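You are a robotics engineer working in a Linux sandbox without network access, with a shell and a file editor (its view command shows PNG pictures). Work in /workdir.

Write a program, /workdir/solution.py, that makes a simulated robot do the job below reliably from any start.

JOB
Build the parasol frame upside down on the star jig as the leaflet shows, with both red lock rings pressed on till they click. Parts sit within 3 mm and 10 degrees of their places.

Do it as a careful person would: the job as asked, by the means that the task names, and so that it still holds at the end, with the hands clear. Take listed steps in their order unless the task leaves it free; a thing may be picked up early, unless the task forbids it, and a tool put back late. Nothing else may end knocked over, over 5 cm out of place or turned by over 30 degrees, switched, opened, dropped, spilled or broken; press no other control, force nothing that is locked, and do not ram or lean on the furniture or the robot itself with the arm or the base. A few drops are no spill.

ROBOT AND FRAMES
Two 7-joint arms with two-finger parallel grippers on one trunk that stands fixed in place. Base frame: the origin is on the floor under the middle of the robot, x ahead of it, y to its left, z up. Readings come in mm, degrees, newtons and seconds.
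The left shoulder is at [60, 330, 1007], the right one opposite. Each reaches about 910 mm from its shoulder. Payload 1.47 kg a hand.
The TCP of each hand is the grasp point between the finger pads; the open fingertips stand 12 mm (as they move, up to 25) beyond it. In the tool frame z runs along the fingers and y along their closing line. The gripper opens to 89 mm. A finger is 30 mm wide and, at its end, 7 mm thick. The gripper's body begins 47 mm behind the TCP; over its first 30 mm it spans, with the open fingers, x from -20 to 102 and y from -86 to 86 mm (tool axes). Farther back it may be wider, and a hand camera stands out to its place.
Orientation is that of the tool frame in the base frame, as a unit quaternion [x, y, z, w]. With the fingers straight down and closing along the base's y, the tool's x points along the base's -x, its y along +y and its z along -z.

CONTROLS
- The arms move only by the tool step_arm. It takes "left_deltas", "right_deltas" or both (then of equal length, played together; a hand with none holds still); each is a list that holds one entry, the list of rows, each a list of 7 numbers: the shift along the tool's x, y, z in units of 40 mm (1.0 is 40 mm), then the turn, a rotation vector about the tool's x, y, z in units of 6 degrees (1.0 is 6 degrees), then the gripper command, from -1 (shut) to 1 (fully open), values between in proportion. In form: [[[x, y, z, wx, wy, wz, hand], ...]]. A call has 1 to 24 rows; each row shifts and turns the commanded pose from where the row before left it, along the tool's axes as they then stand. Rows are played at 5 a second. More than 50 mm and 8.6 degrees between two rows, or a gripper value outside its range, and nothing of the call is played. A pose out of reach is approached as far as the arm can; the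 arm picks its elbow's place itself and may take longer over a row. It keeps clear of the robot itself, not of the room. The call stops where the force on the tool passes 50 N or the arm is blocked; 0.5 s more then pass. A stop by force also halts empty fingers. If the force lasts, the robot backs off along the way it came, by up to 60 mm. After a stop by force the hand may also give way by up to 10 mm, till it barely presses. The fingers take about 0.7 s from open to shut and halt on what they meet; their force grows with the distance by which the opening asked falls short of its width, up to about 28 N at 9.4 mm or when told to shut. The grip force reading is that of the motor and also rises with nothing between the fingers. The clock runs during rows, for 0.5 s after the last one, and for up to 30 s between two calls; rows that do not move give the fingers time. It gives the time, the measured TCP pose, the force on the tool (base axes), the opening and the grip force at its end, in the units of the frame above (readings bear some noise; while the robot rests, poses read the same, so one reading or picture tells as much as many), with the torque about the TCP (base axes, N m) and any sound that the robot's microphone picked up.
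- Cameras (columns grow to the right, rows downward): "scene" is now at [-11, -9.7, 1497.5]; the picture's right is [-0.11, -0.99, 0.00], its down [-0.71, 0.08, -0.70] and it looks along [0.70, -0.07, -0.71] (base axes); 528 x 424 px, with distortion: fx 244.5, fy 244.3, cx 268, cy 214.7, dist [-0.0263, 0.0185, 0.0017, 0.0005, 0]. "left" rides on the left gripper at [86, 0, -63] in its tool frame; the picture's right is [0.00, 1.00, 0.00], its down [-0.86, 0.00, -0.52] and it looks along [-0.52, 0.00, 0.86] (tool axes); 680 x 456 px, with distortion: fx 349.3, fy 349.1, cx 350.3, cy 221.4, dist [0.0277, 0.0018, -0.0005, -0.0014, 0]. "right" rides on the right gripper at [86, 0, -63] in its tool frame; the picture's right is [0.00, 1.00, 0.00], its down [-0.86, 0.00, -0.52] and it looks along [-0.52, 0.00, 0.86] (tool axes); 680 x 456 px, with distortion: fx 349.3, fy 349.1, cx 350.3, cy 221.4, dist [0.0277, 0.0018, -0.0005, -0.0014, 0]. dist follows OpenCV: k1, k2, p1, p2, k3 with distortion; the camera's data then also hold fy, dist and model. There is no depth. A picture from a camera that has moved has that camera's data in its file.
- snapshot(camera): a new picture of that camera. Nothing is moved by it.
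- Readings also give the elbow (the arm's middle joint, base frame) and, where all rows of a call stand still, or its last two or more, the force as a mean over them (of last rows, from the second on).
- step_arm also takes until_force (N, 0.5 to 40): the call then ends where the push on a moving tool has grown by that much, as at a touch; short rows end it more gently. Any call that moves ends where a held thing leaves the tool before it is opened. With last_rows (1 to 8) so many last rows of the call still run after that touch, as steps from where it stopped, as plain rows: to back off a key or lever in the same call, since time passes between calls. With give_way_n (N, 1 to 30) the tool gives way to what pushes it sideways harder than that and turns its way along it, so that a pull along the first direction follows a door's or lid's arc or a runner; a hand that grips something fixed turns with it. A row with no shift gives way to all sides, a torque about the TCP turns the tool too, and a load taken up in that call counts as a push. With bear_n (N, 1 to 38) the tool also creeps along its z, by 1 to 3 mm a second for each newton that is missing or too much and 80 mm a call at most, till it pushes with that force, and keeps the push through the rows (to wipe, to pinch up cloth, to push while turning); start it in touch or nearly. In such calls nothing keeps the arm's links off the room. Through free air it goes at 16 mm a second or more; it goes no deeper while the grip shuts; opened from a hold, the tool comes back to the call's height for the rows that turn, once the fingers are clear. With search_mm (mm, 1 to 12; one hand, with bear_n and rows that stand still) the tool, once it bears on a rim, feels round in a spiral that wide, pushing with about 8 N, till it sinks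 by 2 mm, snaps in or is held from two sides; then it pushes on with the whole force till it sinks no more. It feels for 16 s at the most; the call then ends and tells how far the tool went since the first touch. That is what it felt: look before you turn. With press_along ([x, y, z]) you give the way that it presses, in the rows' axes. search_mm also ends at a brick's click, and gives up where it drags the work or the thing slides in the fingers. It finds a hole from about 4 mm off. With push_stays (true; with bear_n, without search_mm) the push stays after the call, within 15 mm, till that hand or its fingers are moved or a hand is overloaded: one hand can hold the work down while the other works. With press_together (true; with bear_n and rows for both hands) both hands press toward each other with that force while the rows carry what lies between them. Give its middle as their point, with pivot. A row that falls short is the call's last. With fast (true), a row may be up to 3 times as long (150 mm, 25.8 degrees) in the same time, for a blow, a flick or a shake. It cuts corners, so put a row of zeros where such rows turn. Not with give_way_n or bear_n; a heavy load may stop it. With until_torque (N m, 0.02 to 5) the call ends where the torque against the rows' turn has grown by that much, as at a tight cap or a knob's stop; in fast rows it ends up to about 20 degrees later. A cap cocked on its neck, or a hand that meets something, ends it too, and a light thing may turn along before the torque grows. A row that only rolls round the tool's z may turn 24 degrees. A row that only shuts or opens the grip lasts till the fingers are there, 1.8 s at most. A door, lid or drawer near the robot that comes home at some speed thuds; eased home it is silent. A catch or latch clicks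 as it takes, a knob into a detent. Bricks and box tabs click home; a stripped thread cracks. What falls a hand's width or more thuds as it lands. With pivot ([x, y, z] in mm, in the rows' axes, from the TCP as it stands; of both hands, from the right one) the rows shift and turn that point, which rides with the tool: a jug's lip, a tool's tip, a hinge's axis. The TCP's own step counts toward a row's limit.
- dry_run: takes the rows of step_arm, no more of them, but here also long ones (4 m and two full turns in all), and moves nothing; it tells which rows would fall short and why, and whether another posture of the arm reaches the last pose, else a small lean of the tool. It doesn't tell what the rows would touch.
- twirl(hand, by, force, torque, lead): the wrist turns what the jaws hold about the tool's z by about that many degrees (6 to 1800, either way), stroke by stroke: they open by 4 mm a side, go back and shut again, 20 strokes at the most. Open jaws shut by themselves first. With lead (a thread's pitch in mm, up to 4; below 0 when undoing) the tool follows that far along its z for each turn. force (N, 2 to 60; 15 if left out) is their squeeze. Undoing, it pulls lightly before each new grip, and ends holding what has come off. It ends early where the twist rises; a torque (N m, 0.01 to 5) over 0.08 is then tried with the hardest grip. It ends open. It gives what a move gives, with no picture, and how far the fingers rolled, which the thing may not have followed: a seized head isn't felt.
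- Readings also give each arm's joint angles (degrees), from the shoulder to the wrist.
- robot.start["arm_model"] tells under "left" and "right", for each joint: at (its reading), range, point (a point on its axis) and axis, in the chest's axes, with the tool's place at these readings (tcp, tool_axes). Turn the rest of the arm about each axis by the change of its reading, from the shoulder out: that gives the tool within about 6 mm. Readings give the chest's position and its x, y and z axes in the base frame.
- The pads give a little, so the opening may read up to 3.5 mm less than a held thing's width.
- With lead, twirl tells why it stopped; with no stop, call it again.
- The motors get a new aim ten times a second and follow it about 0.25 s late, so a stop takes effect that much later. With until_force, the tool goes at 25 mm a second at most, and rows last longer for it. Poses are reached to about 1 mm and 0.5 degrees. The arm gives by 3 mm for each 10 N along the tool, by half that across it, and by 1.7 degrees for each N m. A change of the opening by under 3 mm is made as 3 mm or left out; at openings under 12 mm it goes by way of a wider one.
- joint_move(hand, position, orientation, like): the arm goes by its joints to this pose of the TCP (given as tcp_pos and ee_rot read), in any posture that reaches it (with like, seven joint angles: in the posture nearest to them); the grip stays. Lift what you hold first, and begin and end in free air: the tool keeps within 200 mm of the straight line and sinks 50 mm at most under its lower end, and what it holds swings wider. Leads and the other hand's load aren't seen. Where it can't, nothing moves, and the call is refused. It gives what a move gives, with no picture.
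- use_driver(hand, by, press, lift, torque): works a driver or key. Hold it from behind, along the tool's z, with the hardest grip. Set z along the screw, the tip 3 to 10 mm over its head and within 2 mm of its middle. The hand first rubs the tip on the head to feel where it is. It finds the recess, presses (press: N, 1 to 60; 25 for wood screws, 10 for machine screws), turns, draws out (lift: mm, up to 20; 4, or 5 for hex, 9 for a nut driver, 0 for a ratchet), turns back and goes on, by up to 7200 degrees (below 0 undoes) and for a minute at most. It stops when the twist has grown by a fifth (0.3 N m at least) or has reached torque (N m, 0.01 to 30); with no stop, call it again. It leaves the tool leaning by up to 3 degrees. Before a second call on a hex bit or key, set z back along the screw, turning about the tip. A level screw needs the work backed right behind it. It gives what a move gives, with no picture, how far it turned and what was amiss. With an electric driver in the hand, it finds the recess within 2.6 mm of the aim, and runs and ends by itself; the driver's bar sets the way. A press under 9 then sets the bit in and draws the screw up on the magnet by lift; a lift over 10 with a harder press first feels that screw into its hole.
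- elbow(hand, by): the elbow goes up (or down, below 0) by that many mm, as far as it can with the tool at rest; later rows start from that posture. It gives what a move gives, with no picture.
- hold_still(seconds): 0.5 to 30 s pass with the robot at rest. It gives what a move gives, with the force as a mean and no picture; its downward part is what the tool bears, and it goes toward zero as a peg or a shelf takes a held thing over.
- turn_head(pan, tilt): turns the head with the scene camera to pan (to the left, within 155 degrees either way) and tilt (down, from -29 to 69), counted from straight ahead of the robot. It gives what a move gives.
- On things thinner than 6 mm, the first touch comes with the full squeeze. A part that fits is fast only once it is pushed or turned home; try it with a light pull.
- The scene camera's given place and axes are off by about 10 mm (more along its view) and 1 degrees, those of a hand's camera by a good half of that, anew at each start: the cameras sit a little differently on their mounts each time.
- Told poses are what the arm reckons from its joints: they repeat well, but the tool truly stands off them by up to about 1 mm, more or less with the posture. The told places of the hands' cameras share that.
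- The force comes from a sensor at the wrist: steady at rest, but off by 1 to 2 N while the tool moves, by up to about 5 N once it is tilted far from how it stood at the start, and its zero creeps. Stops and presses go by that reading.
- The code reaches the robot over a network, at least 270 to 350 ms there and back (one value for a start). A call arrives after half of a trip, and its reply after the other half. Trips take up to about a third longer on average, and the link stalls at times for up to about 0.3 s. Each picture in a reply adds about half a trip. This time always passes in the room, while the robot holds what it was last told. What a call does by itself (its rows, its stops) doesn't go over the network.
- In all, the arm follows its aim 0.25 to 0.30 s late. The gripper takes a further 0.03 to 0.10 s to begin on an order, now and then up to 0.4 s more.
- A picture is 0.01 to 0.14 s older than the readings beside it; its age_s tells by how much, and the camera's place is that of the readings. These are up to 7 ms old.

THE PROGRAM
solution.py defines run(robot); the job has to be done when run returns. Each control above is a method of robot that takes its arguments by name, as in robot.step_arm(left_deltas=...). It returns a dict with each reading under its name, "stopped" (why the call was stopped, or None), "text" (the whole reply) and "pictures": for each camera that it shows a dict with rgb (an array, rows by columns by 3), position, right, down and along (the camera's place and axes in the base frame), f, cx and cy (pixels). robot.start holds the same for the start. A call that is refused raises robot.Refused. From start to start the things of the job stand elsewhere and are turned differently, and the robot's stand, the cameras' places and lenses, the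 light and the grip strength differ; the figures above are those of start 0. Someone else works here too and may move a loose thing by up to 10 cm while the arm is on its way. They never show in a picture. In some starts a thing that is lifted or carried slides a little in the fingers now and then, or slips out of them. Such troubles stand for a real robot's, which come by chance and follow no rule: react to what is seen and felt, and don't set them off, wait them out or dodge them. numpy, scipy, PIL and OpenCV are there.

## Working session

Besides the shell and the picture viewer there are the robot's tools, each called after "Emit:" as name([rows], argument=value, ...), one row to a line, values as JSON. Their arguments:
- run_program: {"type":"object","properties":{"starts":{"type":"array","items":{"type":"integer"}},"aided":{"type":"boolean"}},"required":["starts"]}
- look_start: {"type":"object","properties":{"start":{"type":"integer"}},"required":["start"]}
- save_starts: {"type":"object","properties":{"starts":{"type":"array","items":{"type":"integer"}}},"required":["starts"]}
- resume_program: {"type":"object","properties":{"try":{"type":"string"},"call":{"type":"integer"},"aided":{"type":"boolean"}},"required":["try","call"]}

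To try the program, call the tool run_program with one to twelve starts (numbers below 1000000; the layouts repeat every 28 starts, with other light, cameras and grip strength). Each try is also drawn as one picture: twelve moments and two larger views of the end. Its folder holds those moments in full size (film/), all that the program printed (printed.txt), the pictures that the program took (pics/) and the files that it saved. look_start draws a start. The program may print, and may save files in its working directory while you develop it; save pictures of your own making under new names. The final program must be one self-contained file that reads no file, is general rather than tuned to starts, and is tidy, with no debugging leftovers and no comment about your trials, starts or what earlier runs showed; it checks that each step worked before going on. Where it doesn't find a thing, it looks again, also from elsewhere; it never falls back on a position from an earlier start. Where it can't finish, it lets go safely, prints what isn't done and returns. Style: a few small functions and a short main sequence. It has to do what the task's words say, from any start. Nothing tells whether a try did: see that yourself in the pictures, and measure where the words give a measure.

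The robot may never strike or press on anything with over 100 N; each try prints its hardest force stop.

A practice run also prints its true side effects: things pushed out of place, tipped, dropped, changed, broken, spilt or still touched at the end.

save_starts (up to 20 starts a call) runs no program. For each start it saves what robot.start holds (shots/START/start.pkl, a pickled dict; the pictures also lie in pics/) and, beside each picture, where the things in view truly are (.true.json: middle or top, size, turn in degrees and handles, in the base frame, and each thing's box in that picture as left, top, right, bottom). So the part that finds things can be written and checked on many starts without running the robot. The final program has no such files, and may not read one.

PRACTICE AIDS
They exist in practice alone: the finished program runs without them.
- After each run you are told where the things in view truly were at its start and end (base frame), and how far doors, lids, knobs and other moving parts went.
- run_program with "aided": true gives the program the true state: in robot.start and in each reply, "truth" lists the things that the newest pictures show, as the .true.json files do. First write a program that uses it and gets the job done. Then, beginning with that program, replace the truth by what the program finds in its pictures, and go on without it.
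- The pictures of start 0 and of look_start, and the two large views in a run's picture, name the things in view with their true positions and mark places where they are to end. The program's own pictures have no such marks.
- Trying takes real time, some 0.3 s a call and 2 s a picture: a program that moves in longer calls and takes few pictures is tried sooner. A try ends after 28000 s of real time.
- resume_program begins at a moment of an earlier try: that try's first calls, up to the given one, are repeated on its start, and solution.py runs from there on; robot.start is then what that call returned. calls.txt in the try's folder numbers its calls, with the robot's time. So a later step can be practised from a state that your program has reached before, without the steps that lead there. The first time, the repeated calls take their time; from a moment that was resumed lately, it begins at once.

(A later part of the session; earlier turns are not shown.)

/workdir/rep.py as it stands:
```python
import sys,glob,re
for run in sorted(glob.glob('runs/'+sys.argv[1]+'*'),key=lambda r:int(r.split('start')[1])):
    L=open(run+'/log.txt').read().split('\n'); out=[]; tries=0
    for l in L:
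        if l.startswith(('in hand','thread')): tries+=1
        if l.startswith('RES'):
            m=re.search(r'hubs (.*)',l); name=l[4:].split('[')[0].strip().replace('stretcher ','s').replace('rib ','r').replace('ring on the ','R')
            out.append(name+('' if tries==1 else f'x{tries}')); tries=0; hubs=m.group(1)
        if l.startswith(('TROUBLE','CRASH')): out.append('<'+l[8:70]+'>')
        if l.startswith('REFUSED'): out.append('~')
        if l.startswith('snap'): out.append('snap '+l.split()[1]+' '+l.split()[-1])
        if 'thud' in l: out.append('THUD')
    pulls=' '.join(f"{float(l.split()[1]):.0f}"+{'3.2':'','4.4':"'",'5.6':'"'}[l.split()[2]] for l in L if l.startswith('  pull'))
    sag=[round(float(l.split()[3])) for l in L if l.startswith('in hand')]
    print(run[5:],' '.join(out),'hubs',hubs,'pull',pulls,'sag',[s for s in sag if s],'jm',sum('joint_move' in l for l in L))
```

```bash
cd /workdir; cp old/final_055.py solution_safe.py; python3 rep.py 056; grep -n "on_spoke\|hub_yaw\|cal \|pull" runs/056_start65661/log.txt | head -80
```

```text
056_start9663 notchx3 r1 r2 r3 r4 r5 r6 Rnotchx6 snap True 16.5] runner s1 s2 s3 ~ s4 s5 s6 Rrunnerx5 snap True 19.1] hubs [0, 0] pull 3 3 3 3 3 4 6 3 3 6 5 3 sag [] jm 9
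056_start15882 notch r1 r2 r3 r4 r5 r6 ~ ~ Rnotch snap True 17.1] runner s1 s2 s3 s4 s5 ~ ~ s6 <ring Trouble('the fingers are empty')> Rrunner snap True 18.7] hubs [1, 0] pull 3 5 7 3 7 6 6 4 5 6 6 7 sag [] jm 7
056_start22101 ~ ~ notchx5 r1 r2 r3 r4 r5 r6 Rnotch snap True 17.7] <runner Trouble('it has moved')> runner s1 s2 s3 s4 s5 s6 ~ ~ Rrunner snap True 20.6] hubs [-2, 0] pull 3 3 6 3 3 3 9 6 5 7 3 4 sag [] jm 8
056_start25240 notch r1 r2 r3x2 r4 r5 r6 ~ ~ Rnotch snap True 19.3] runner s1 s2 s3 s4 s5 s6 Rrunnerx4 snap True 16.7] hubs [1, 4] pull 4 3 -1" 4 4 5 6 8 4 4 7 5 3 sag [] jm 7
056_start34552 notch r1 r2 r3 r4 r5 r6 ~ Rnotch snap True 16.6] runner s1 s2 s3 s4 s5 s6 Rrunner snap True 21.1] hubs [0, 1] pull 3 3 5' 3 4' 3 5 4 3 6 3 3 sag [] jm 9
056_start65661 THUD <notch Trouble('the fingers are empty')> notch hubs [0] pull 4 4 3 3 3 5' 3 3' 5 4' sag [] jm 1
056_start127880 notch r1 r2 r3 r4 r5 r6 Rnotch snap True 19.5] runner s1 s2 s3 s4 ~ s5 s6 Rrunnerx2 snap True 19.6] hubs [0, 2] pull 5 4 4 4 5 4 5 4 4 7 4 6 sag [] jm 9
056_start190099 <notch Trouble('it has moved')> notch r1 r2 r3 r4 r5 r6 Rnotch snap True 16.9] runner s1 s2 s3x2 s4 s5 s6 Rrunner snap True 17.7] hubs [-1, 0] pull 6 3 3 3 3 6 6 4 5 3 7 4 6 sag [] jm 4
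056_start249238 THUD <notch Trouble('the fingers are empty')> notch r1 r2 r3 r4 r5 r6 Rnotch snap True 18.6] runner s1 s2 s3 s4 s5 s6 ~ ~ Rrunner snap True 17.7] hubs [1, 2] pull 2 5 4 4 4 5 6 5 3 6 4 3 sag [] jm 5
056_start283459 notch r1 r2 r3 r4 r5 r6 Rnotch snap True 19.5] runner s1 s2 s3 s4 s5 s6 ~ ~ Rrunnerx6 snap True 20.6] hubs [0, 0] pull 3 3 5 3 4 6 5 6 4 6 5 3 sag [] jm 7
056_start314569 ~ notch r1 r2 r3 r4 r5 r6 Rnotchx3 snap True 17.4] runner s1 s2 s3 s4 s5 s6 Rrunner snap True ] hubs [0, 1] pull 4 3 4 3 3 4 7 3 3 7 4 3 sag [1] jm 10
056_start345679 notchx2 r1 r2 r3 r4 r5 r6 Rnotch snap True 15.2] runner s1 s2 s3 s4 s5 s6 Rrunner snap True 20.7] hubs [0, 2] pull 5 3 5 3 3 5 6 3 3 4 5 3 sag [] jm 10
16:cal [-0.57 -6.2  -0.6  -0.27  0.25 -0.36] 677 108 [564.94 -65.71 746.68] [0.17 0.29 0.19]
127:  pull 4.474649193690279 3.2
134:on_spoke [ 3.92 -0.29 24.26] [0.89] [0]
138:on_spoke [-0.01  0.46  0.06] [0.89 0.57] [0, 0]
142:on_spoke [0.01 0.46 0.08] [0.89 0.57 0.79] [0, 0, 0]
143:hub_yaw 1.2872032380517275
164:  pull 3.630997262222672 3.2
171:on_spoke [ -5.47   1.34 -21.16] [0.89] [0]
175:on_spoke [-1.75  0.71 -0.27] [0.89 0.54] [0, 0]
179:on_spoke [-1.75  0.74 -0.17] [0.89 0.54 0.82] [0, 0, 0]
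180:hub_yaw -0.16777420403866827
203:  pull 2.542639986758072 3.2
210:on_spoke [-0.28 -0.1   7.64] [0.93] [0]
214:on_spoke [-1.73  0.11 -0.05] [0.93 0.57] [0, 0]
218:on_spoke [-1.68  0.05 -0.2 ] [0.93 0.57 0.82] [0, 0, 0]
219:hub_yaw -0.033161616020503715
242:  pull 2.998379527669789 3.2
249:on_spoke [ -4.97   0.99 -23.27] [0.86] [0]
253:on_spoke [-1.    0.31  0.05] [0.89 0.57] [0, 0]
257:on_spoke [-1.03  0.27 -0.1 ] [0.93 0.57 0.79] [0, 0, 0]
258:hub_yaw -0.22359027908478168
279:  pull 2.6243277150899056 3.2
286:on_spoke [-2.43  0.52 -4.52] [0.93] [0]
290:on_spoke [-1.63  0.41 -0.31] [0.93 0.54] [0, 0]
294:on_spoke [-1.65  0.41 -0.3 ] [0.93 0.54 0.79] [0, 0, 0]
295:hub_yaw -0.1404208603944035
317:  pull 5.332692040814732 4.4
324:on_spoke [ 5.94 -0.94 42.39] [0.86] [0]
328:on_spoke [-1.64  0.2  -0.22] [0.89 0.57] [0, 0]
332:on_spoke [-1.56  0.15 -0.32] [0.89 0.57 0.79] [0, 0, 0]
333:hub_yaw -0.3698047626021257
355:  pull 2.9486759083541383 3.2
362:on_spoke [ 0.06  0.71 -0.96] [0.86] [0]
366:on_spoke [-1.06  0.7  -0.22] [0.89 0.54] [0, 0]
370:on_spoke [-0.91  0.72 -0.11] [0.89 0.54 0.79] [0, 0, 0]
371:hub_yaw -0.47035171613988425
395:  pull 2.5744919215856314 4.4
402:on_spoke [ -5.33   1.23 -21.5 ] [0.89] [0]
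406:on_spoke [-1.63  0.65 -0.26] [0.89 0.57] [0, 0]
410:on_spoke [-1.68  0.67 -0.21] [0.89 0.61 0.82] [0, 0, 0]
411:hub_yaw 0.7138910874872408
432:  pull 5.0560106881770865 3.2
439:on_spoke [ -4.51   1.32 -21.19] [0.89] [0]
443:on_spoke [-0.96  0.68 -0.15] [0.93 0.57] [0, 0]
447:on_spoke [-0.98  0.69 -0.14] [0.93 0.57 0.79] [0, 0, 0]
448:hub_yaw 1.47139839321758
472:  pull 3.977957042249272 4.4
```

```bash
cd /workdir; cat src/e_rods.py
```

```text
# ---------------------------------------------------------------- handling ribs and stretchers

PINCH = along_rib(np.array(105))        # about where the pads hold a rib


def rod_seat(part, spoke):
    """A rod's place in the jig's frame."""
    return turn(Z * 60 * spoke) @ shift(10.9, 0, part.hub_height + 7.3) @ turn(Y * part.slope)


def rod_grip(arm, part, pose, spoke):
    """The easiest way to bring a rod to its seat: the hand's pose on it, and how it is tilted when it is let go.

    The hand may cant away from the jig to take a stretcher, which then turns square between the pads.
    """
    if part is RIB:
        grips = [(shift(along_rib(np.array(88 + pitch / 4)) - 9 * Z) @ hand(0, pitch), abs(pitch - 10)) for pitch in range(-10, 31, 5)]
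    else:
        grips = [(shift(38, 0, -8) @ hand(0, pitch), abs(pitch - 30)) for pitch in range(20, 51, 5)]
    lifts, cants = (range(2, 33, 6), [0]) if part is RIB else ([2], [0, -10, 10])
    tops, ways = obstacles(arm), []
    for (grip, lean), lift, roll, cant in itertools.product(grips, lifts, (0, -5, 5), cants):
        grasp, tilt = turn(X * cant) @ grip @ shift(-CORNER), turn(Y * -lift) @ turn(unit(part.end) * roll)
        place = arm.jig @ rod_seat(part, spoke) @ tilt @ grip @ shift(-CORNER)
        strain = max(map(arm.strain, (pose @ grasp, shift(Z * 70) @ pose @ grasp, place, shift(Z * 20) @ place)))
        if strain < 0.97 and tilt_of(place) > 125 and clearance(place, part.girth, tops[:1]) > 8:
            crowd = crowding(pose @ grasp, 15, tops[tops[:, 2] > carry(pose @ grasp, CORNER)[2] + 25])
            odd = lift / 10 + abs(roll) * (12 + lift) / 50 + abs(cant) / 20 + lean / 40
            ways.append((strain ** 2 + odd + crowd + tried(arm, pose @ grasp, 8), grasp, tilt))
    if not ways:
        raise Trouble("its place is out of reach")
    return min(ways, key=lambda way: way[0])[1:]


def racked_rods(arm, part):
    """The poses of the rods that rest in their rack, the nearest to the jig first."""
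    arm.robot.tag = "find " + part.name  # dev
    for lookout in arm.rack_at + lookouts(arm):
        rods = find_rods(arm.look_at(lookout, 330), part, arm.jig[2, 3] + part.rest)
        rods = [pose for pose in rods if length(place_of(pose - arm.jig)) > 100]
        if rods:
            arm.rack_at = [np.mean([carry(pose, part.middle * X) for pose in rods], 0)]
            return sorted(rods, key=lambda pose: length(place_of(pose - arm.jig)))
    raise Trouble("none was found")


def squared(held):
    """A rod's pose in the hand, once the pads have centred it and set it square."""
    return shift(place_of(held) * [1, 0, 1]) @ turn(Y * -bearing(held[::2, 0])) @ turn(X * 180)


def close_on_rod(arm, part, pose):
    """Looks again from just above a rod in its rack. Returns its pose."""
    arm.robot.tag = "pre " + part.name  # dev
    view = arm.look()
    seen = fit_marks([view], part.marks, pose, [4, 4, 0, 0, 0, 3], (7, 4, 2))
    log('pre', six(inv(pose) @ seen), match(view, part, seen))
    if not shown(view, part, seen):
        raise Trouble("it has moved")
    return seen


def off_centre(view, opening):
    """How far the shut fingers stand to one side, by their outline."""
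    view.free[:] = 1
    edges = [Marks([(15, side * (opening / 2 + 6.8), z) for z in range(12, 21, 2)], Z, side * Y, darkness, 0.1) for side in (-1, 1)]
    return (inv(view.tool) @ fit_marks([view], edges, view.tool, 2 * np.eye(6)[1], (3, 2)))[1, 3]


def sagged(pose, angle):
    """A held rib's pose after it has turned between the pads."""
    return pose @ shift(PINCH) @ turn(Y * angle) @ shift(-PINCH)


def cap_angle(view, pose):
    """The sag that takes a held rib from this pose to where the view shows its white cap on its dark shaft."""
    angles = np.arange(-22, 14, 0.5)
    arc = np.array([carry(sagged(pose, angle), [(146, y, 47.5) for y in (-0.9, 0, 0.9)]) for angle in angles])
    light = sliding_window_view(np.log(np.median(brightness(view.colours(view.pixels(arc))), 1) + 0.1), 28)
    rough = angles[20 + np.nan_to_num(light[:, 22:].min(1) - light[:, :19].max(1), nan=-9).argmax()]
    poses = [sagged(pose, rough) @ shift(Y * aside) for aside in (-0.9, -0.45, 0, 0.45, 0.9)]
    turns = [inv(pose) @ fit_marks([view], [CAP_EDGE], pose, 10 * np.eye(6)[4], (2,), PINCH) for pose in poses]
    return rough + sorted(rotation_of(each)[1] for each in turns)[1]


def rod_in_hand(arm, part, taken, first_view, view):
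    """Where a rod sits in the fingers now. A rib may have sagged between them since the first view."""
    held = shift(Y * off_centre(view, arm.opening)) @ taken
    sag = cap_angle(view, view.tool @ held) - cap_angle(first_view, first_view.tool @ held) if part is RIB else 0
    log('in hand', held[1, 3], sag)
    return sagged(held, sag) if abs(sag) > 1.2 else held


def hooked(arm, out):
    """Whether the held rod's pin withstands a light pull outwards."""
    seated, free = arm.aim, arm.force
    for way in (3.2, 4.4, 5.6):
        arm.go(shift(way * out) @ seated, step=1.2)
        pull = (free - arm.force) @ out
        if pull > 2.3:
            break
    log('  pull', pull, way)
    arm.go(seated, step=5)
    return pull > 2.3


def lay(arm, part, held, seat, out):
    """Lowers the held rod into the slot over its seat. A hub that has turned is met where it is, and turned back."""
    swing = -arm.hub_yaw * 15 / part.end[0] if abs(arm.hub_yaw) > 3.5 else 0
    askew = seat @ shift(part.end) @ turn(Z * swing) @ shift(-part.end)
    F = seat  # dev
    arm.go(shift(Z * 10.5 + 1.5 * out) @ askew @ inv(held), step=10)
    arm.settle(shift(Z * 7.5) @ askew @ inv(held), place_of(held))
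    log('  pin ', place_of(arm.pose @ held - F) @ np.c_[out, np.cross(Z, out), Z], arm.force, swing)
    arm.feel(shift(-13 * Z) @ arm.aim, 4, step=1.2)
    log('  down', place_of(arm.pose @ held - F) @ np.c_[out, np.cross(Z, out), Z], arm.force)
    if swing:
        arm.go(seat @ inv(askew) @ arm.aim, step=1)


def insert(arm, part, taken, first_view, spoke, tilt):
    """Carries the held rod to its spoke, lays it in, a little aside each time till its pin is hooked, and lets go."""
    arm.robot.tag = f"high {part.name} {spoke}"  # dev
    arm.travel(arm.aloft(arm.jig @ rod_seat(part, spoke) @ inv(taken)))
    out, across = (sight_jig(arm, arm.look()) @ turn(Z * 60 * spoke))[:3, :2].T
    seat = rod_seat(part, spoke) @ tilt
    arm.go(arm.aloft(shift(Z * (POST_TOP - part.hub_height)) @ arm.jig @ seat @ inv(taken), 0), step=30)      # its pin beside the post's tip
    for aside in (0 * out, -2 * out, 2 * out, 1.5 * across, -1.5 * across, -4 * out, 4 * out, 0 * out):
        arm.go(shift(Z * (30 if part is RIB else 21) + 1.5 * out) @ arm.jig @ seat @ inv(taken), step=30)
        arm.robot.tag, arm.robot.extra = f"inhand {part.name} {spoke}", dict(held=taken, S=seat)  # dev
        view = arm.look()
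        jig = sight_jig(arm, view)
        held = rod_in_hand(arm, part, taken, first_view, view)
        steeper = turn(Y * min(rotation_of(inv(taken) @ held)[1], 0))       # spares the hand a turn
        lay(arm, part, held, shift(aside) @ jig @ seat @ steeper, out)
        if hooked(arm, out):
            break
    arm.fingers(13)
    arm.lift(40)


def bring_rod(arm, part, spoke, astray):
    """Takes a rod from the rack, or the one that lies astray on the spoke, and lays it in."""
    pose = racked_rods(arm, part)[0] if astray is None else astray
    grasp, tilt = rod_grip(arm, part, pose, spoke)
    log('plan', six(grasp), six(tilt))
    arm.grip = 32 if astray is None else 15
    arm.travel(shift(Z * 45) @ pose @ grasp)
    if astray is None:
        pose = close_on_rod(arm, part, pose)
    arm.grip = 15
    shut_on(arm, part.girth, pose @ grasp, 2)
    taken = squared(inv(arm.taken_at) @ pose)
    arm.robot.tag, arm.robot.extra = f"shut {part.name} {spoke}", dict(held=taken)  # dev
    first_view = arm.look()
    first_view.free[:] = 1
    if astray is not None and pose[2, 3] < arm.jig[2, 3] + part.hub_height:
        arm.go(arm.jig @ shift(8 * SPOKES[spoke, 0]) @ inv(arm.jig) @ arm.aim, step=4)      # out from under the hub
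    arm.lift(60)
    insert(arm, part, taken, first_view, spoke, tilt)


def centre_rib(arm, spoke):
    """Draws a rib that has caught on a prong of its fork onto the line, between fingertips that do not quite shut."""
    tops, ways = obstacles(arm), []
    tops = tops[tops[:, 2] > arm.jig[2, 3] + 60]
    for yaw, pitch in itertools.product(range(-30, 31, 10), range(10, 61, 5)):
        pose = arm.jig @ rod_seat(RIB, spoke) @ shift(along_rib(np.array(100)) + 3 * Z) @ hand(yaw, pitch) @ shift(-CORNER)
        if abs(yaw) < arm.robot.least_yaw: continue  # dev
        if arm.strain(pose) < 0.97 and clearance(pose, 36, tops) > 3:
            ways.append((arm.strain(pose) + abs(yaw) * (75 - pitch) / 200 + crowding(pose, 36, tops), pose, abs(yaw)))
    if not ways:
        raise Trouble("it has caught on its fork, out of reach")
    _, pose, askew = min(ways, key=lambda way: way[0])
    log('centre', 180 - tilt_of(pose), askew)
    arm.grip = 36
    arm.travel(shift(Z * 25) @ pose)
    if arm.feel(pose, 3, step=3) < 6:
        arm.fingers(5 + askew / 5)
        arm.fingers(26)
    arm.lift(40)


def off_line(view, seat):
    """Whether the view from above shows a rib's outer part beside the line."""
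    aside = misses(view, seat, sight(view, seat, [OUTER_SHAFT], 10))
    return len(aside) > 4 and abs(np.median(aside)) > 2


def spoke_views(arm, part, spoke):
    """Looks down on a spoke from above and from either side. The views come in the jig's frame."""
    arm.robot.tag = f"after {part.name} {spoke}"  # dev
    seat = arm.jig @ rod_seat(part, spoke)
    middle, across = carry(seat, 35 * X), seat[:3, 1]
    for aside in np.array([0, 80, -80]) * np.copysign(1, across @ (arm.shoulder - middle)):
        view = arm.look_at(middle + aside * across - abs(aside) / 3 * heading(arm.azimuth(middle)), 225)
        view.camera = inv(sight_jig(arm, view)) @ view.camera
        yield view


def on_spoke(arm, part, spoke):
    """Whether a rod sits where it belongs; and its pose, if there is one on this spoke at all. Notes how the hub has turned."""
    seat, views = rod_seat(part, spoke), []
    for view in spoke_views(arm, part, spoke):
        if part is RIB and not views and off_line(view, seat):
            centre_rib(arm, spoke)
            raise Trouble("it had caught on its fork")
        views.append(view)
        pose = fit_marks(views, part.laid, seat, [4, 0, 0, 0, 5, 3], (7, 4, 2), part.end)
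        shares = [agreeing(view, pose, part.laid, 1) / sum(len(marks.points) for marks in part.laid) for view in views]
        home = (sum(share > 0.35 for share in shares) > 1 and (abs(place_of(inv(seat) @ pose)) < 3.3).all()
                and any(agreeing(view, pose, part.far_marks, 1.5) for view in views))
        log('on_spoke', place_of(inv(seat) @ pose), np.array(shares), [agreeing(view, pose, part.far_marks, 1.5) for view in views])
        if home:
            break
    arm.hub_yaw = wrap(bearing(fit_on_post(views, np.eye(4), part.hub, part.hub_height, 0)[0][:, 0]), 60)
    log('hub_yaw', arm.hub_yaw)
    return home, arm.jig @ pose if max(shares) > 0.45 and length(place_of(pose - seat)) < 25 else None
```

```bash
cd /workdir; cat src/d_rods.py; cat dev.py | sed -n 1,200p; cat t_off.py
```

```text
# ---------------------------------------------------------------- seeing ribs and stretchers

def steeliness(rgb):
    """High on a rib's dark grey, against wood, green and light grey alike."""
    return np.log(np.sqrt(rgb[..., 2] + 0.1) / (rgb[..., :2].max(-1) + 0.1))


def paleness(rgb):
    """High on white and silver, and nothing on wood, lit or not."""
    return rgb[..., 2] - 0.6 * rgb[..., 0]


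def greyness(rgb):
    """High on what has no colour, however brightly wood is lit."""
    return -abs(warmth(rgb)) - abs(greenness(rgb))


def whiteness(rgb):
    return rgb.min(-1)


def along_rib(x):
    """Points on the middle line of a rib."""
    return np.stack([x, 0 * x, x ** 2 / 455], -1)


class Rod:
    """A rib or a stretcher. Its frame lies in its T-pin, with x along it and y along the pin, as it rests in its rack.

    shaft and ends are its marks in the rack; laid and far_marks are those on the jig. Its cues are (points, shade, width,
    contrast): where streaks of that width show or, with a contrast below 0, do not. rack holds the tops of its rack.
    """

    def __init__(self, name, hub, hub_height, slope, shaft, ends, laid, far_marks, cues, middle, end, rest, girth, rack):
        self.name, self.hub, self.hub_height, self.slope, self.rest, self.girth = name, hub, hub_height, slope, rest, girth
        self.shaft, self.ends, self.marks, self.laid, self.far_marks, self.cues = shaft, ends, [shaft] + ends, laid, far_marks, cues
        self.middle, self.end = np.array(middle), np.array(end)
        self.rack = [(x, y, z) for x, z in rack for y in (-7, 7)]


def rib_shaft(x, shade):
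    return Marks(along_rib(x), unit(along_rib(x + 1) - along_rib(x)), Y, shade, 0.1, width=3)


SHAFT = np.r_[26:68:4.0, 90:143:4.0]
POCKET, CAP = np.array([76.7, 0, 23.5]), np.array([149.4, 0, 49.4])
PIN = Marks([(0, -2.5, 0), (0, 2.5, 0)], Y, X, paleness, 0.05, width=1.6, run=0.5)
POCKET_END = Marks(POCKET + 6 * X, Y, X, brightness, 0.1, width=1.2, run=1)
CAP_EDGE = Marks([(146, -0.4, 47.5), (146, 0.4, 47.5)], Y, -X, brightness, 0.15, run=0.5)
OUTER_SHAFT = rib_shaft(np.r_[90:127:4.0], dimness)
RIB = Rod("rib", NOTCH, COLLAR, slope=0, shaft=rib_shaft(SHAFT, steeliness), ends=[PIN, POCKET_END, CAP_EDGE],
          laid=[PIN, POCKET_END, rib_shaft(SHAFT - 8 * (SHAFT < 68), dimness)], far_marks=[POCKET_END],
          cues=[(along_rib(SHAFT[::2]), steeliness, 3, 0.2), (POCKET + 4 * X * [[-1], [1]], whiteness, 9, 0.33), (CAP[None], whiteness, 7, 0.65)],
          middle=(77.2, 0, 17), end=(140, 0, 43), rest=13.9, girth=3, rack=[(-7, 8), (17, 6), (132, 49), (141, 49)])
STRETCHER = Rod("stretcher", RUNNER, SHOULDER, slope=22,
                shaft=Marks(X * np.arange(6, 78, 3)[:, None], X, Y, greyness, 0.05, width=2.4),
                ends=[Marks(PIN.points, Y, X, greyness, 0.04, width=1.6, run=0.5), Marks(84.2 * X, Y, X, greyness, 0.07, run=0.5)],
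                laid=[PIN, Marks(X * np.c_[[3, 5, 7, 9]], X, Y, paleness, 0.08, width=2.4, run=1)],
                far_marks=[Marks([(83, -0.5, 2.9), (83, 0.5, 2.9)], Y, X, brightness, 0.08, width=2, run=0.3),
                           Marks([(82.2, 0, 2.9)], X, Y, brightness, 0.07, width=1, run=0.5)],
                cues=[(X * np.arange(0, 83, 6.8)[:, None], paleness, 2.4, 0.12), (X * np.c_[[-14, -7, 91, 98]], paleness, 2.4, -0.12)],
                middle=(42, 0, 0), end=(83, 0, 0), rest=15.2, girth=2.4, rack=[(15, 3), (70, 3)])


def spot_rods(view, part, stance):
    """Rough poses of what looks like the part, when it lies as the stance has it but for its place and its yaw."""
    below = np.r_[view.camera[:2, 3], carry(stance, part.middle)[2]]
    rgb, cues = view.plan(below, 300, 1)[0], []
    for points, shade, width, contrast in part.cues:
        image = blur(np.nan_to_num(shade(rgb), nan=np.nanmedian(shade(rgb))), width / 6)
        streaks = cv2.dilate(cv2.morphologyEx(image, cv2.MORPH_TOPHAT, np.ones((int(width) * 2 + 1,) * 2)), np.ones((3, 3)))
        image = blur(np.clip(2 * streaks / contrast - np.sign(contrast) + (contrast < 0), 0, 1).astype(np.float32), 1)
        cues.append((image, (points - part.middle) @ stance[:3, :3].T))

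    def seen(image, offset):
        """The image where a point at this offset from the part's middle shows, for each place of that middle."""
        zoom = 1 / (1 - offset[2] / (view.camera[2, 3] - below[2]))
        return cv2.warpAffine(image, np.c_[2 * zoom * np.eye(2), 300 + zoom * (offset[:2] - 280)], best.shape, flags=cv2.WARP_INVERSE_MAP)

    best, yaws = np.zeros((2, 281, 281), np.float32)
    for yaw in range(0, 360, 2):
        score = np.prod([sum(seen(image, offset) for offset in carry(turn(Z * yaw), offsets)) / len(offsets) for image, offsets in cues], 0)
        yaws[score > best], best = yaw, np.maximum(best, score)
    poses = []
    for row, column in sorted(np.argwhere((best > 0.4) & (best == cv2.dilate(best, np.ones((5, 5))))), key=lambda at: -best[tuple(at)]):
        pose = shift(below + [2 * column - 280, 2 * row - 280, 0]) @ turn(Z * yaws[row, column])
        if all(length(place_of(pose - other)) > 12 for other in poses):
            poses.append(pose)
    lie = shift(-place_of(stance)) @ stance @ shift(-part.middle)
    return [[pose @ turn(Z * way) @ lie for way in ([0] if part is RIB else [0, 180])] for pose in poses[:12]]


def match(view, part, pose):
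    """The share of the part's shaft, and of its ends, that the view shows at this pose."""
    return (agreeing(view, pose, [part.shaft]) / len(part.shaft.points),
            agreeing(view, pose, part.ends, 1.2) / sum(len(marks.points) for marks in part.ends))


def shown(view, part, pose):
    shaft, ends = match(view, part, pose)
    return shaft > 0.6 and ends > 0.35


def find_rods(view, part, level):
    """The poses of the parts of this kind that rest in the view, each clear of the others."""
    found = []
    for ways in spot_rods(view, part, shift(Z * level)):
        poses = [fit_marks([view], part.marks, pose, [4, 4, 0, 0, 0, 6], (5, 3, 2)) for pose in ways]
        pose = max(poses, key=lambda pose: np.nan_to_num(greyness(view.colours(view.pixels(carry(pose, [PIN.points])))), nan=-0.25).sum())
        gaps = [length(carry(pose, part.shaft.points)[:, None] - carry(other, part.shaft.points)).min() for other in found]
        if shown(view, part, pose) and min(gaps, default=99) > 12:
            found.append(pose)
    return found
"""dev helpers: recording robot, view loading, drawing"""
import sys,pickle,os,time,glob,json
sys.path.insert(0,'/workdir')
import numpy as np, cv2
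import sol
from sol import *
np.set_printoptions(precision=2,suppress=True,linewidth=170)
LOG=[]
def log(*a):
    with open('log.txt','a') as f: print(*a,file=f)
class Rec:
    """wraps robot; logs calls"""
    Refused=None; extra=None; tag=''
    def __init__(s,robot): s._r=robot; s.start=robot.start; s.Refused=robot.Refused; s.n=0; s.truth=None; s.last=robot.start; s.npic=0
    def __getattr__(s,name):
        f=getattr(s._r,name)
        def g(**kw):
            r=f(**kw); s.n+=1
            if r.get('truth'): s.truth=r['truth']
            if name not in('snapshot','dry_run'):
                s.last=r
                h='left' if ('left_deltas' in kw or kw.get('hand')=='left') else 'right'
                rows=kw.get(h+'_deltas',[[]])[0]
                snd=[l for l in r['text'].split('\n') if 'sound' in l.lower() or 'snap' in l.lower() or 'click' in l.lower() or 'thud' in l.lower()]
                log(f"#{s.n} {name} {h} n={len(rows)}",{k:v for k,v in kw.items() if 'deltas' not in k} or '',f"t={r['clock']}",r[h+'_tcp_pos'],'F',r[h+'_ft_force'],'w',r[h+'_width'],'gf',r[h+'_finger_force'],'j',[round(j) for j in r[h+'_joint angles']],(r['stopped'] or '')[:60],snd or '')
            return r
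        return g
_look=Arm.look
def look(self):
    r=self.robot.snapshot(camera=self.side); pic=r['pictures'][self.side]
    v=View(pic,self); n=self.robot.npic; self.robot.npic+=1; v.n=n
    tag=getattr(self.robot,'tag','')
    cv2.imwrite(f'v{n:03d}.png',pic['rgb'][:,:,::-1])
    pickle.dump(dict(pic={k:x for k,x in pic.items() if k!='rgb'},side=self.side,camera=self.camera,mount=self.mount,white=self.white,pose=self.pose,opening=self.opening,truth=r.get('truth'),tag=tag,call=self.robot.n,jig=getattr(self,'jig',None),extra=getattr(self.robot,'extra',None)),open(f'v{n:03d}.pkl','wb'))
    log(f"#{self.robot.n} look v{n:03d} {self.side} {tag}")
    return v
Arm.look=look
class A: pass
def load(f,mount=None,white=None):
    f=f[:-4] if f.endswith(('.pkl','.png')) else f
    d=pickle.load(open(f+'.pkl','rb')); a=A(); a.camera=CAMERA; a.__dict__.update(d)
    if mount is not None: a.mount=mount
    if white is not None: a.white=white
    pic=dict(d['pic']); pic['rgb']=cv2.imread(f+'.png')[:,:,::-1]
    v=View(pic,a); v.d=d; v.raw=pic['rgb']; v.name=f; return v
def views(run,tag=None):
    out=[]
    for f in sorted(glob.glob(run+'/v[0-9]*.pkl')):
        d=pickle.load(open(f,'rb'))
        if tag is None or d['tag'].startswith(tag): out.append(load(f))
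    return out
def bgr(rgb,gain=170,gam=.75): return (255*np.clip(np.nan_to_num(rgb[:,:,::-1],nan=.0)*gain/255,0,1)**gam).astype(np.uint8).copy()
def crop(v,P,half=50,sc=3,pts=(),text=''):
    c=np.rint(v.pixels(np.array(P,float))).astype(int); M=np.float32([[sc,0,sc*(half-c[0])],[0,sc,sc*(half-c[1])]])
    im=cv2.warpAffine(bgr(v.rgb),M,(int(2*half*sc),int(2*half*sc)),flags=cv2.INTER_CUBIC)
    for p,col in pts:
        for q in np.reshape(p,(-1,2)): cv2.circle(im,tuple(np.rint((q@M[:,:2].T+M[:,2])*8).astype(int)),6,col,-1,cv2.LINE_AA,3)
    cv2.putText(im,text,(3,13),0,.42,(0,255,255),1); return im
def mosaic(ims,out='a',n=None):
    ims=[i if i.ndim==3 else cv2.cvtColor(i,cv2.COLOR_GRAY2BGR) for i in ims]
    n=n or max(1,1900//ims[0].shape[1]); rows=[]
    for i in range(0,len(ims),n):
        H=max(a.shape[0] for a in ims[i:i+n]); rows.append(np.hstack([np.pad(a,((0,H-a.shape[0]+2),(0,2),(0,0))) for a in ims[i:i+n]]))
    W=max(r.shape[1] for r in rows)
    cv2.imwrite('/workdir/pics/'+out+'.png',np.vstack([np.pad(r,((0,0),(0,W-r.shape[1]),(0,0))) for r in rows]))
def six(T): return np.r_[place_of(T),rotation_of(T)]
def things(truth,name):
    t=truth['things'] if isinstance(truth,dict) else truth
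    return [x for x in t if name in x['name']]
def overlay(v,part,T,text='',W=150,shade=False):
    corner,size,shown,valid=part.patch(v,T); sc=W/size
    g=(np.stack(np.meshgrid(range(W),range(W)),-1)+.5)/sc-.5+corner
    im=bgr(cv2.remap(v.rgb,g.astype(np.float32),None,cv2.INTER_CUBIC),gam=.55)
    if shade: im=cv2.cvtColor(cv2.resize((shown[...,0]*130+shown[...,1]*130+~valid[...,0]*60).clip(0,255).astype(np.uint8),(W,W),interpolation=cv2.INTER_CUBIC),cv2.COLOR_GRAY2BGR)
    f=cv2.resize(part.draw(v,T,corner,size),(W*2,W*2),interpolation=cv2.INTER_LINEAR)
    if shade<2:
      for o,col in ((f[...,1]>.5,(255,255,0)),(f.sum(2)>.5,(0,255,255))):
        for c in cv2.findContours(o.astype(np.uint8),cv2.RETR_LIST,cv2.CHAIN_APPROX_NONE)[0]: cv2.polylines(im,[c*4],True,col,1,cv2.LINE_AA,3)
    cv2.putText(im,text,(2,11),0,.38,(255,255,255),1); return im
PARTS={'notch':NOTCH,'runner':RUNNER,'ring':RING}
sol.log=log; sol.six=six
def tr(R,name,near=None):
    t=things(R.truth,name) if R.truth else []
    if near is not None and t: t=[min(t,key=lambda t:length(np.array(t['centre'])-near))]
    return [(t['centre'],t['yaw'],t.get('tilt'),t['foot_top_z']) for t in t]
def save(R,name,*arms):
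    pickle.dump((R.n,[{k:v for k,v in a.__dict__.items() if k!='robot'} for a in arms]),open(name+'.ck','wb')); log('CHECK',name,R.n)
def restore(R,f,*arms):
    n,ds=pickle.load(open('/workdir/runs/'+f+'.ck','rb')); R.n=n
    for a,d in zip(arms,ds): a.__dict__.update(d)
import traceback
class Dev(Rec):
    """hooks used by the '# dev' lines"""
    first=0; last_step=99; ck=None; skip=(); least_yaw=0
    def offsets(s,part,spoke): return [(0,0)]
    def prepare(s,todo,L,Rt):
        if s.ck: restore(s,s.ck,L,Rt)
        return [t for i,t in enumerate(todo) if s.first<=i<=s.last_step and i not in s.skip]
    def done(s,step,L,Rt):
        name,f,a,*r=step
        if f is install:
            part,k=r
            if isinstance(part,Rod):
                S=a.jig@rod_seat(part,k); t=tr(s,part.name,carry(S,part.middle))
                if t: t=t[0]; log('RES',name,carry(inv(a.jig@turn(Z*60*k)),t[0]).round(1),t[3],round(wrap(t[1]-bearing(S[:,0]))),t[2],'hubs',s.hubs())
            else: log('RES',name,tr(s,part.name,carry(a.jig,Z*k)),'hubs',s.hubs())
        if name in('notch','rib 6','locking the notch','runner','stretcher 6'): save(s,name.replace(' ',''),L,Rt)
    def hubs(s):
        if not s.truth or not things(s.truth,'jig'): return
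        j=things(s.truth,'jig')[0]
        return [round(wrap(t['yaw']-j['yaw'],60)) for n in('notch','runner') for t in things(s.truth,n) if length(np.array(t['centre'][:2])-j['centre'][:2])<5]
def go(R):
    try: sol.run(R)
    except Exception as e: print('CRASH',repr(e)[:100]); log('CRASH',traceback.format_exc())

def droppy(R,times,seed=0,names=('notch','runner')):
    """lets hubs slip on purpose during the carry"""
    rng=np.random.default_rng(seed); rows0=Arm.rows; R.drops=times
    def rows(self,poses):
        r=rows0(self,poses)
        if R.drops and self.grip==0 and R.tag.split()[0]=='inhand' and R.tag.split()[1] in names and len(r)>6 and self.opening>10 and poses[-1][2,3]>900:
            k=rng.integers(1,len(r)-3); R.drops-=1; log('DROP',k,len(r),place_of(poses[k]))
            for i in(k,k+1): r[i][6]=2*(self.opening+5)/OPEN-1
        return r
    Arm.rows=rows
    lg=sol.let_go
    def let_go(arm):
        lg(arm); t=R._r.snapshot(camera='scene').get('truth'); R.n+=1
        log('LIES',[(x['name'],x['centre'],x.get('tilt')) for n in names for x in things(t,n)])
    sol.let_go=let_go

def toppler(R,pitches,names=('notch','runner'),seed=0):
    """puts a hub down on its side on purpose instead of threading it"""
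    th=sol.thread; left=list(pitches); rng=np.random.default_rng(seed)
    def thread(arm,part,held,height):
        if part.name not in names or not left: return th(arm,part,held,height)
        p=left.pop(0); side=arm.outward
        P=place_of(arm.jig)+rng.uniform([-150,20*side,0][:3] if side>0 else [-150,-190,0],[-40,190,0] if side>0 else [-40,-20,0])
        P[0]=max(P[0],420); P[2]=840
        yaw=arm.azimuth(P)+rng.uniform(-110,110)
        arm.travel(shift(P[:2],930)@hand(yaw,p[0])@turn(Z*p[1])); arm.reach(shift(-Z*40)@arm.aim); arm.fingers(45); arm.lost_at=place_of(arm.aim); arm.lift(50)
    sol.thread=thread
    ex=sol.examine_round
    def examine_round(arm,part,place):
        r=ex(arm,part,place); log('   TRUE',tr(R,part.name,place), None if r[0] is None else place_of(r[0]@part.middle)); return r
    sol.examine_round=examine_round

def layer(R,times,seed=0,names=('notch','runner'),limit=2):
    """drops a hub, turned over, on bare table or plate instead of threading it; gives up early"""
    th=sol.thread; rng=np.random.default_rng(seed); R.left=times; R.fails=0
    def thread(arm,part,held,height):
        if part.name not in names or not R.left: return th(arm,part,held,height)
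        R.left-=1; P=place_of(arm.jig)+[rng.uniform(-150,-110),arm.outward*rng.uniform(130,200),0]; P[0]=max(P[0],400)
        p=rng.uniform(50,75); yaw=arm.azimuth(P)-arm.outward*rng.uniform(20,60)
        arm.travel(shift(P[:2],935)@hand(yaw,p)@turn(Z*179)); arm.reach(shift(-Z*55)@arm.aim); arm.fingers(45); arm.lost_at=place_of(arm.aim); arm.lift(50)
    sol.thread=thread
    ex=sol.examine_round
    def examine_round(arm,part,place):
        r=ex(arm,part,place); log('   TRUE',tr(R,part.name,place), None if r[0] is None else place_of(r[0]@part.middle)); return r
    sol.examine_round=examine_round
    su=sol.set_upright
    def set_upright(arm,pose): R.left=0; return su(arm,pose)
    sol.set_upright=set_upright
    lg=sol.let_go
    def let_go(arm):
        lg(arm); R.fails+=1
        if R.fails>limit: raise RuntimeError('enough')
    sol.let_go=let_go
from dev import *
rows=[]
for run in sorted(glob.glob('runs/053_*'))+sorted(glob.glob('runs/051_*')):
    last=None
    for v in views(run,'after rib'):
        if v.d['tag']==last: continue
        last=v.d['tag']; k=int(last.split()[-1]); a=A(); a.jig=v.d['jig']
        try: jig=sight_jig(a,v)
        except Trouble: print('no jig',v.name); continue
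        F=a.jig@turn(Z*60*k); ts=things(v.d['truth'],'curved rib'); 
        t=min(ts,key=lambda t:length(np.array(t['centre'])-carry(F,[85,0,40])))
        v.camera=inv(jig)@v.camera; seat=rod_seat(RIB,k)
        aside=misses(v,seat,sight(v,seat,[OUTER_SHAFT],10))
        c=carry(inv(F),t['centre'])
        rows.append((t.get('tilt',0),abs(np.median(aside)) if len(aside) else -1,len(aside),c[1],c[2],v.name[5:]))
ok=[r for r in rows if r[0]<1]
print(len(ok),np.sort([r[1] for r in ok])[-12:],np.sort([r[2] for r in ok])[:5])
for r in sorted(rows):
    if r[0]>=1: print(r[0],round(r[1],1),r[2],round(r[3],1),round(r[4],1),r[5])
```

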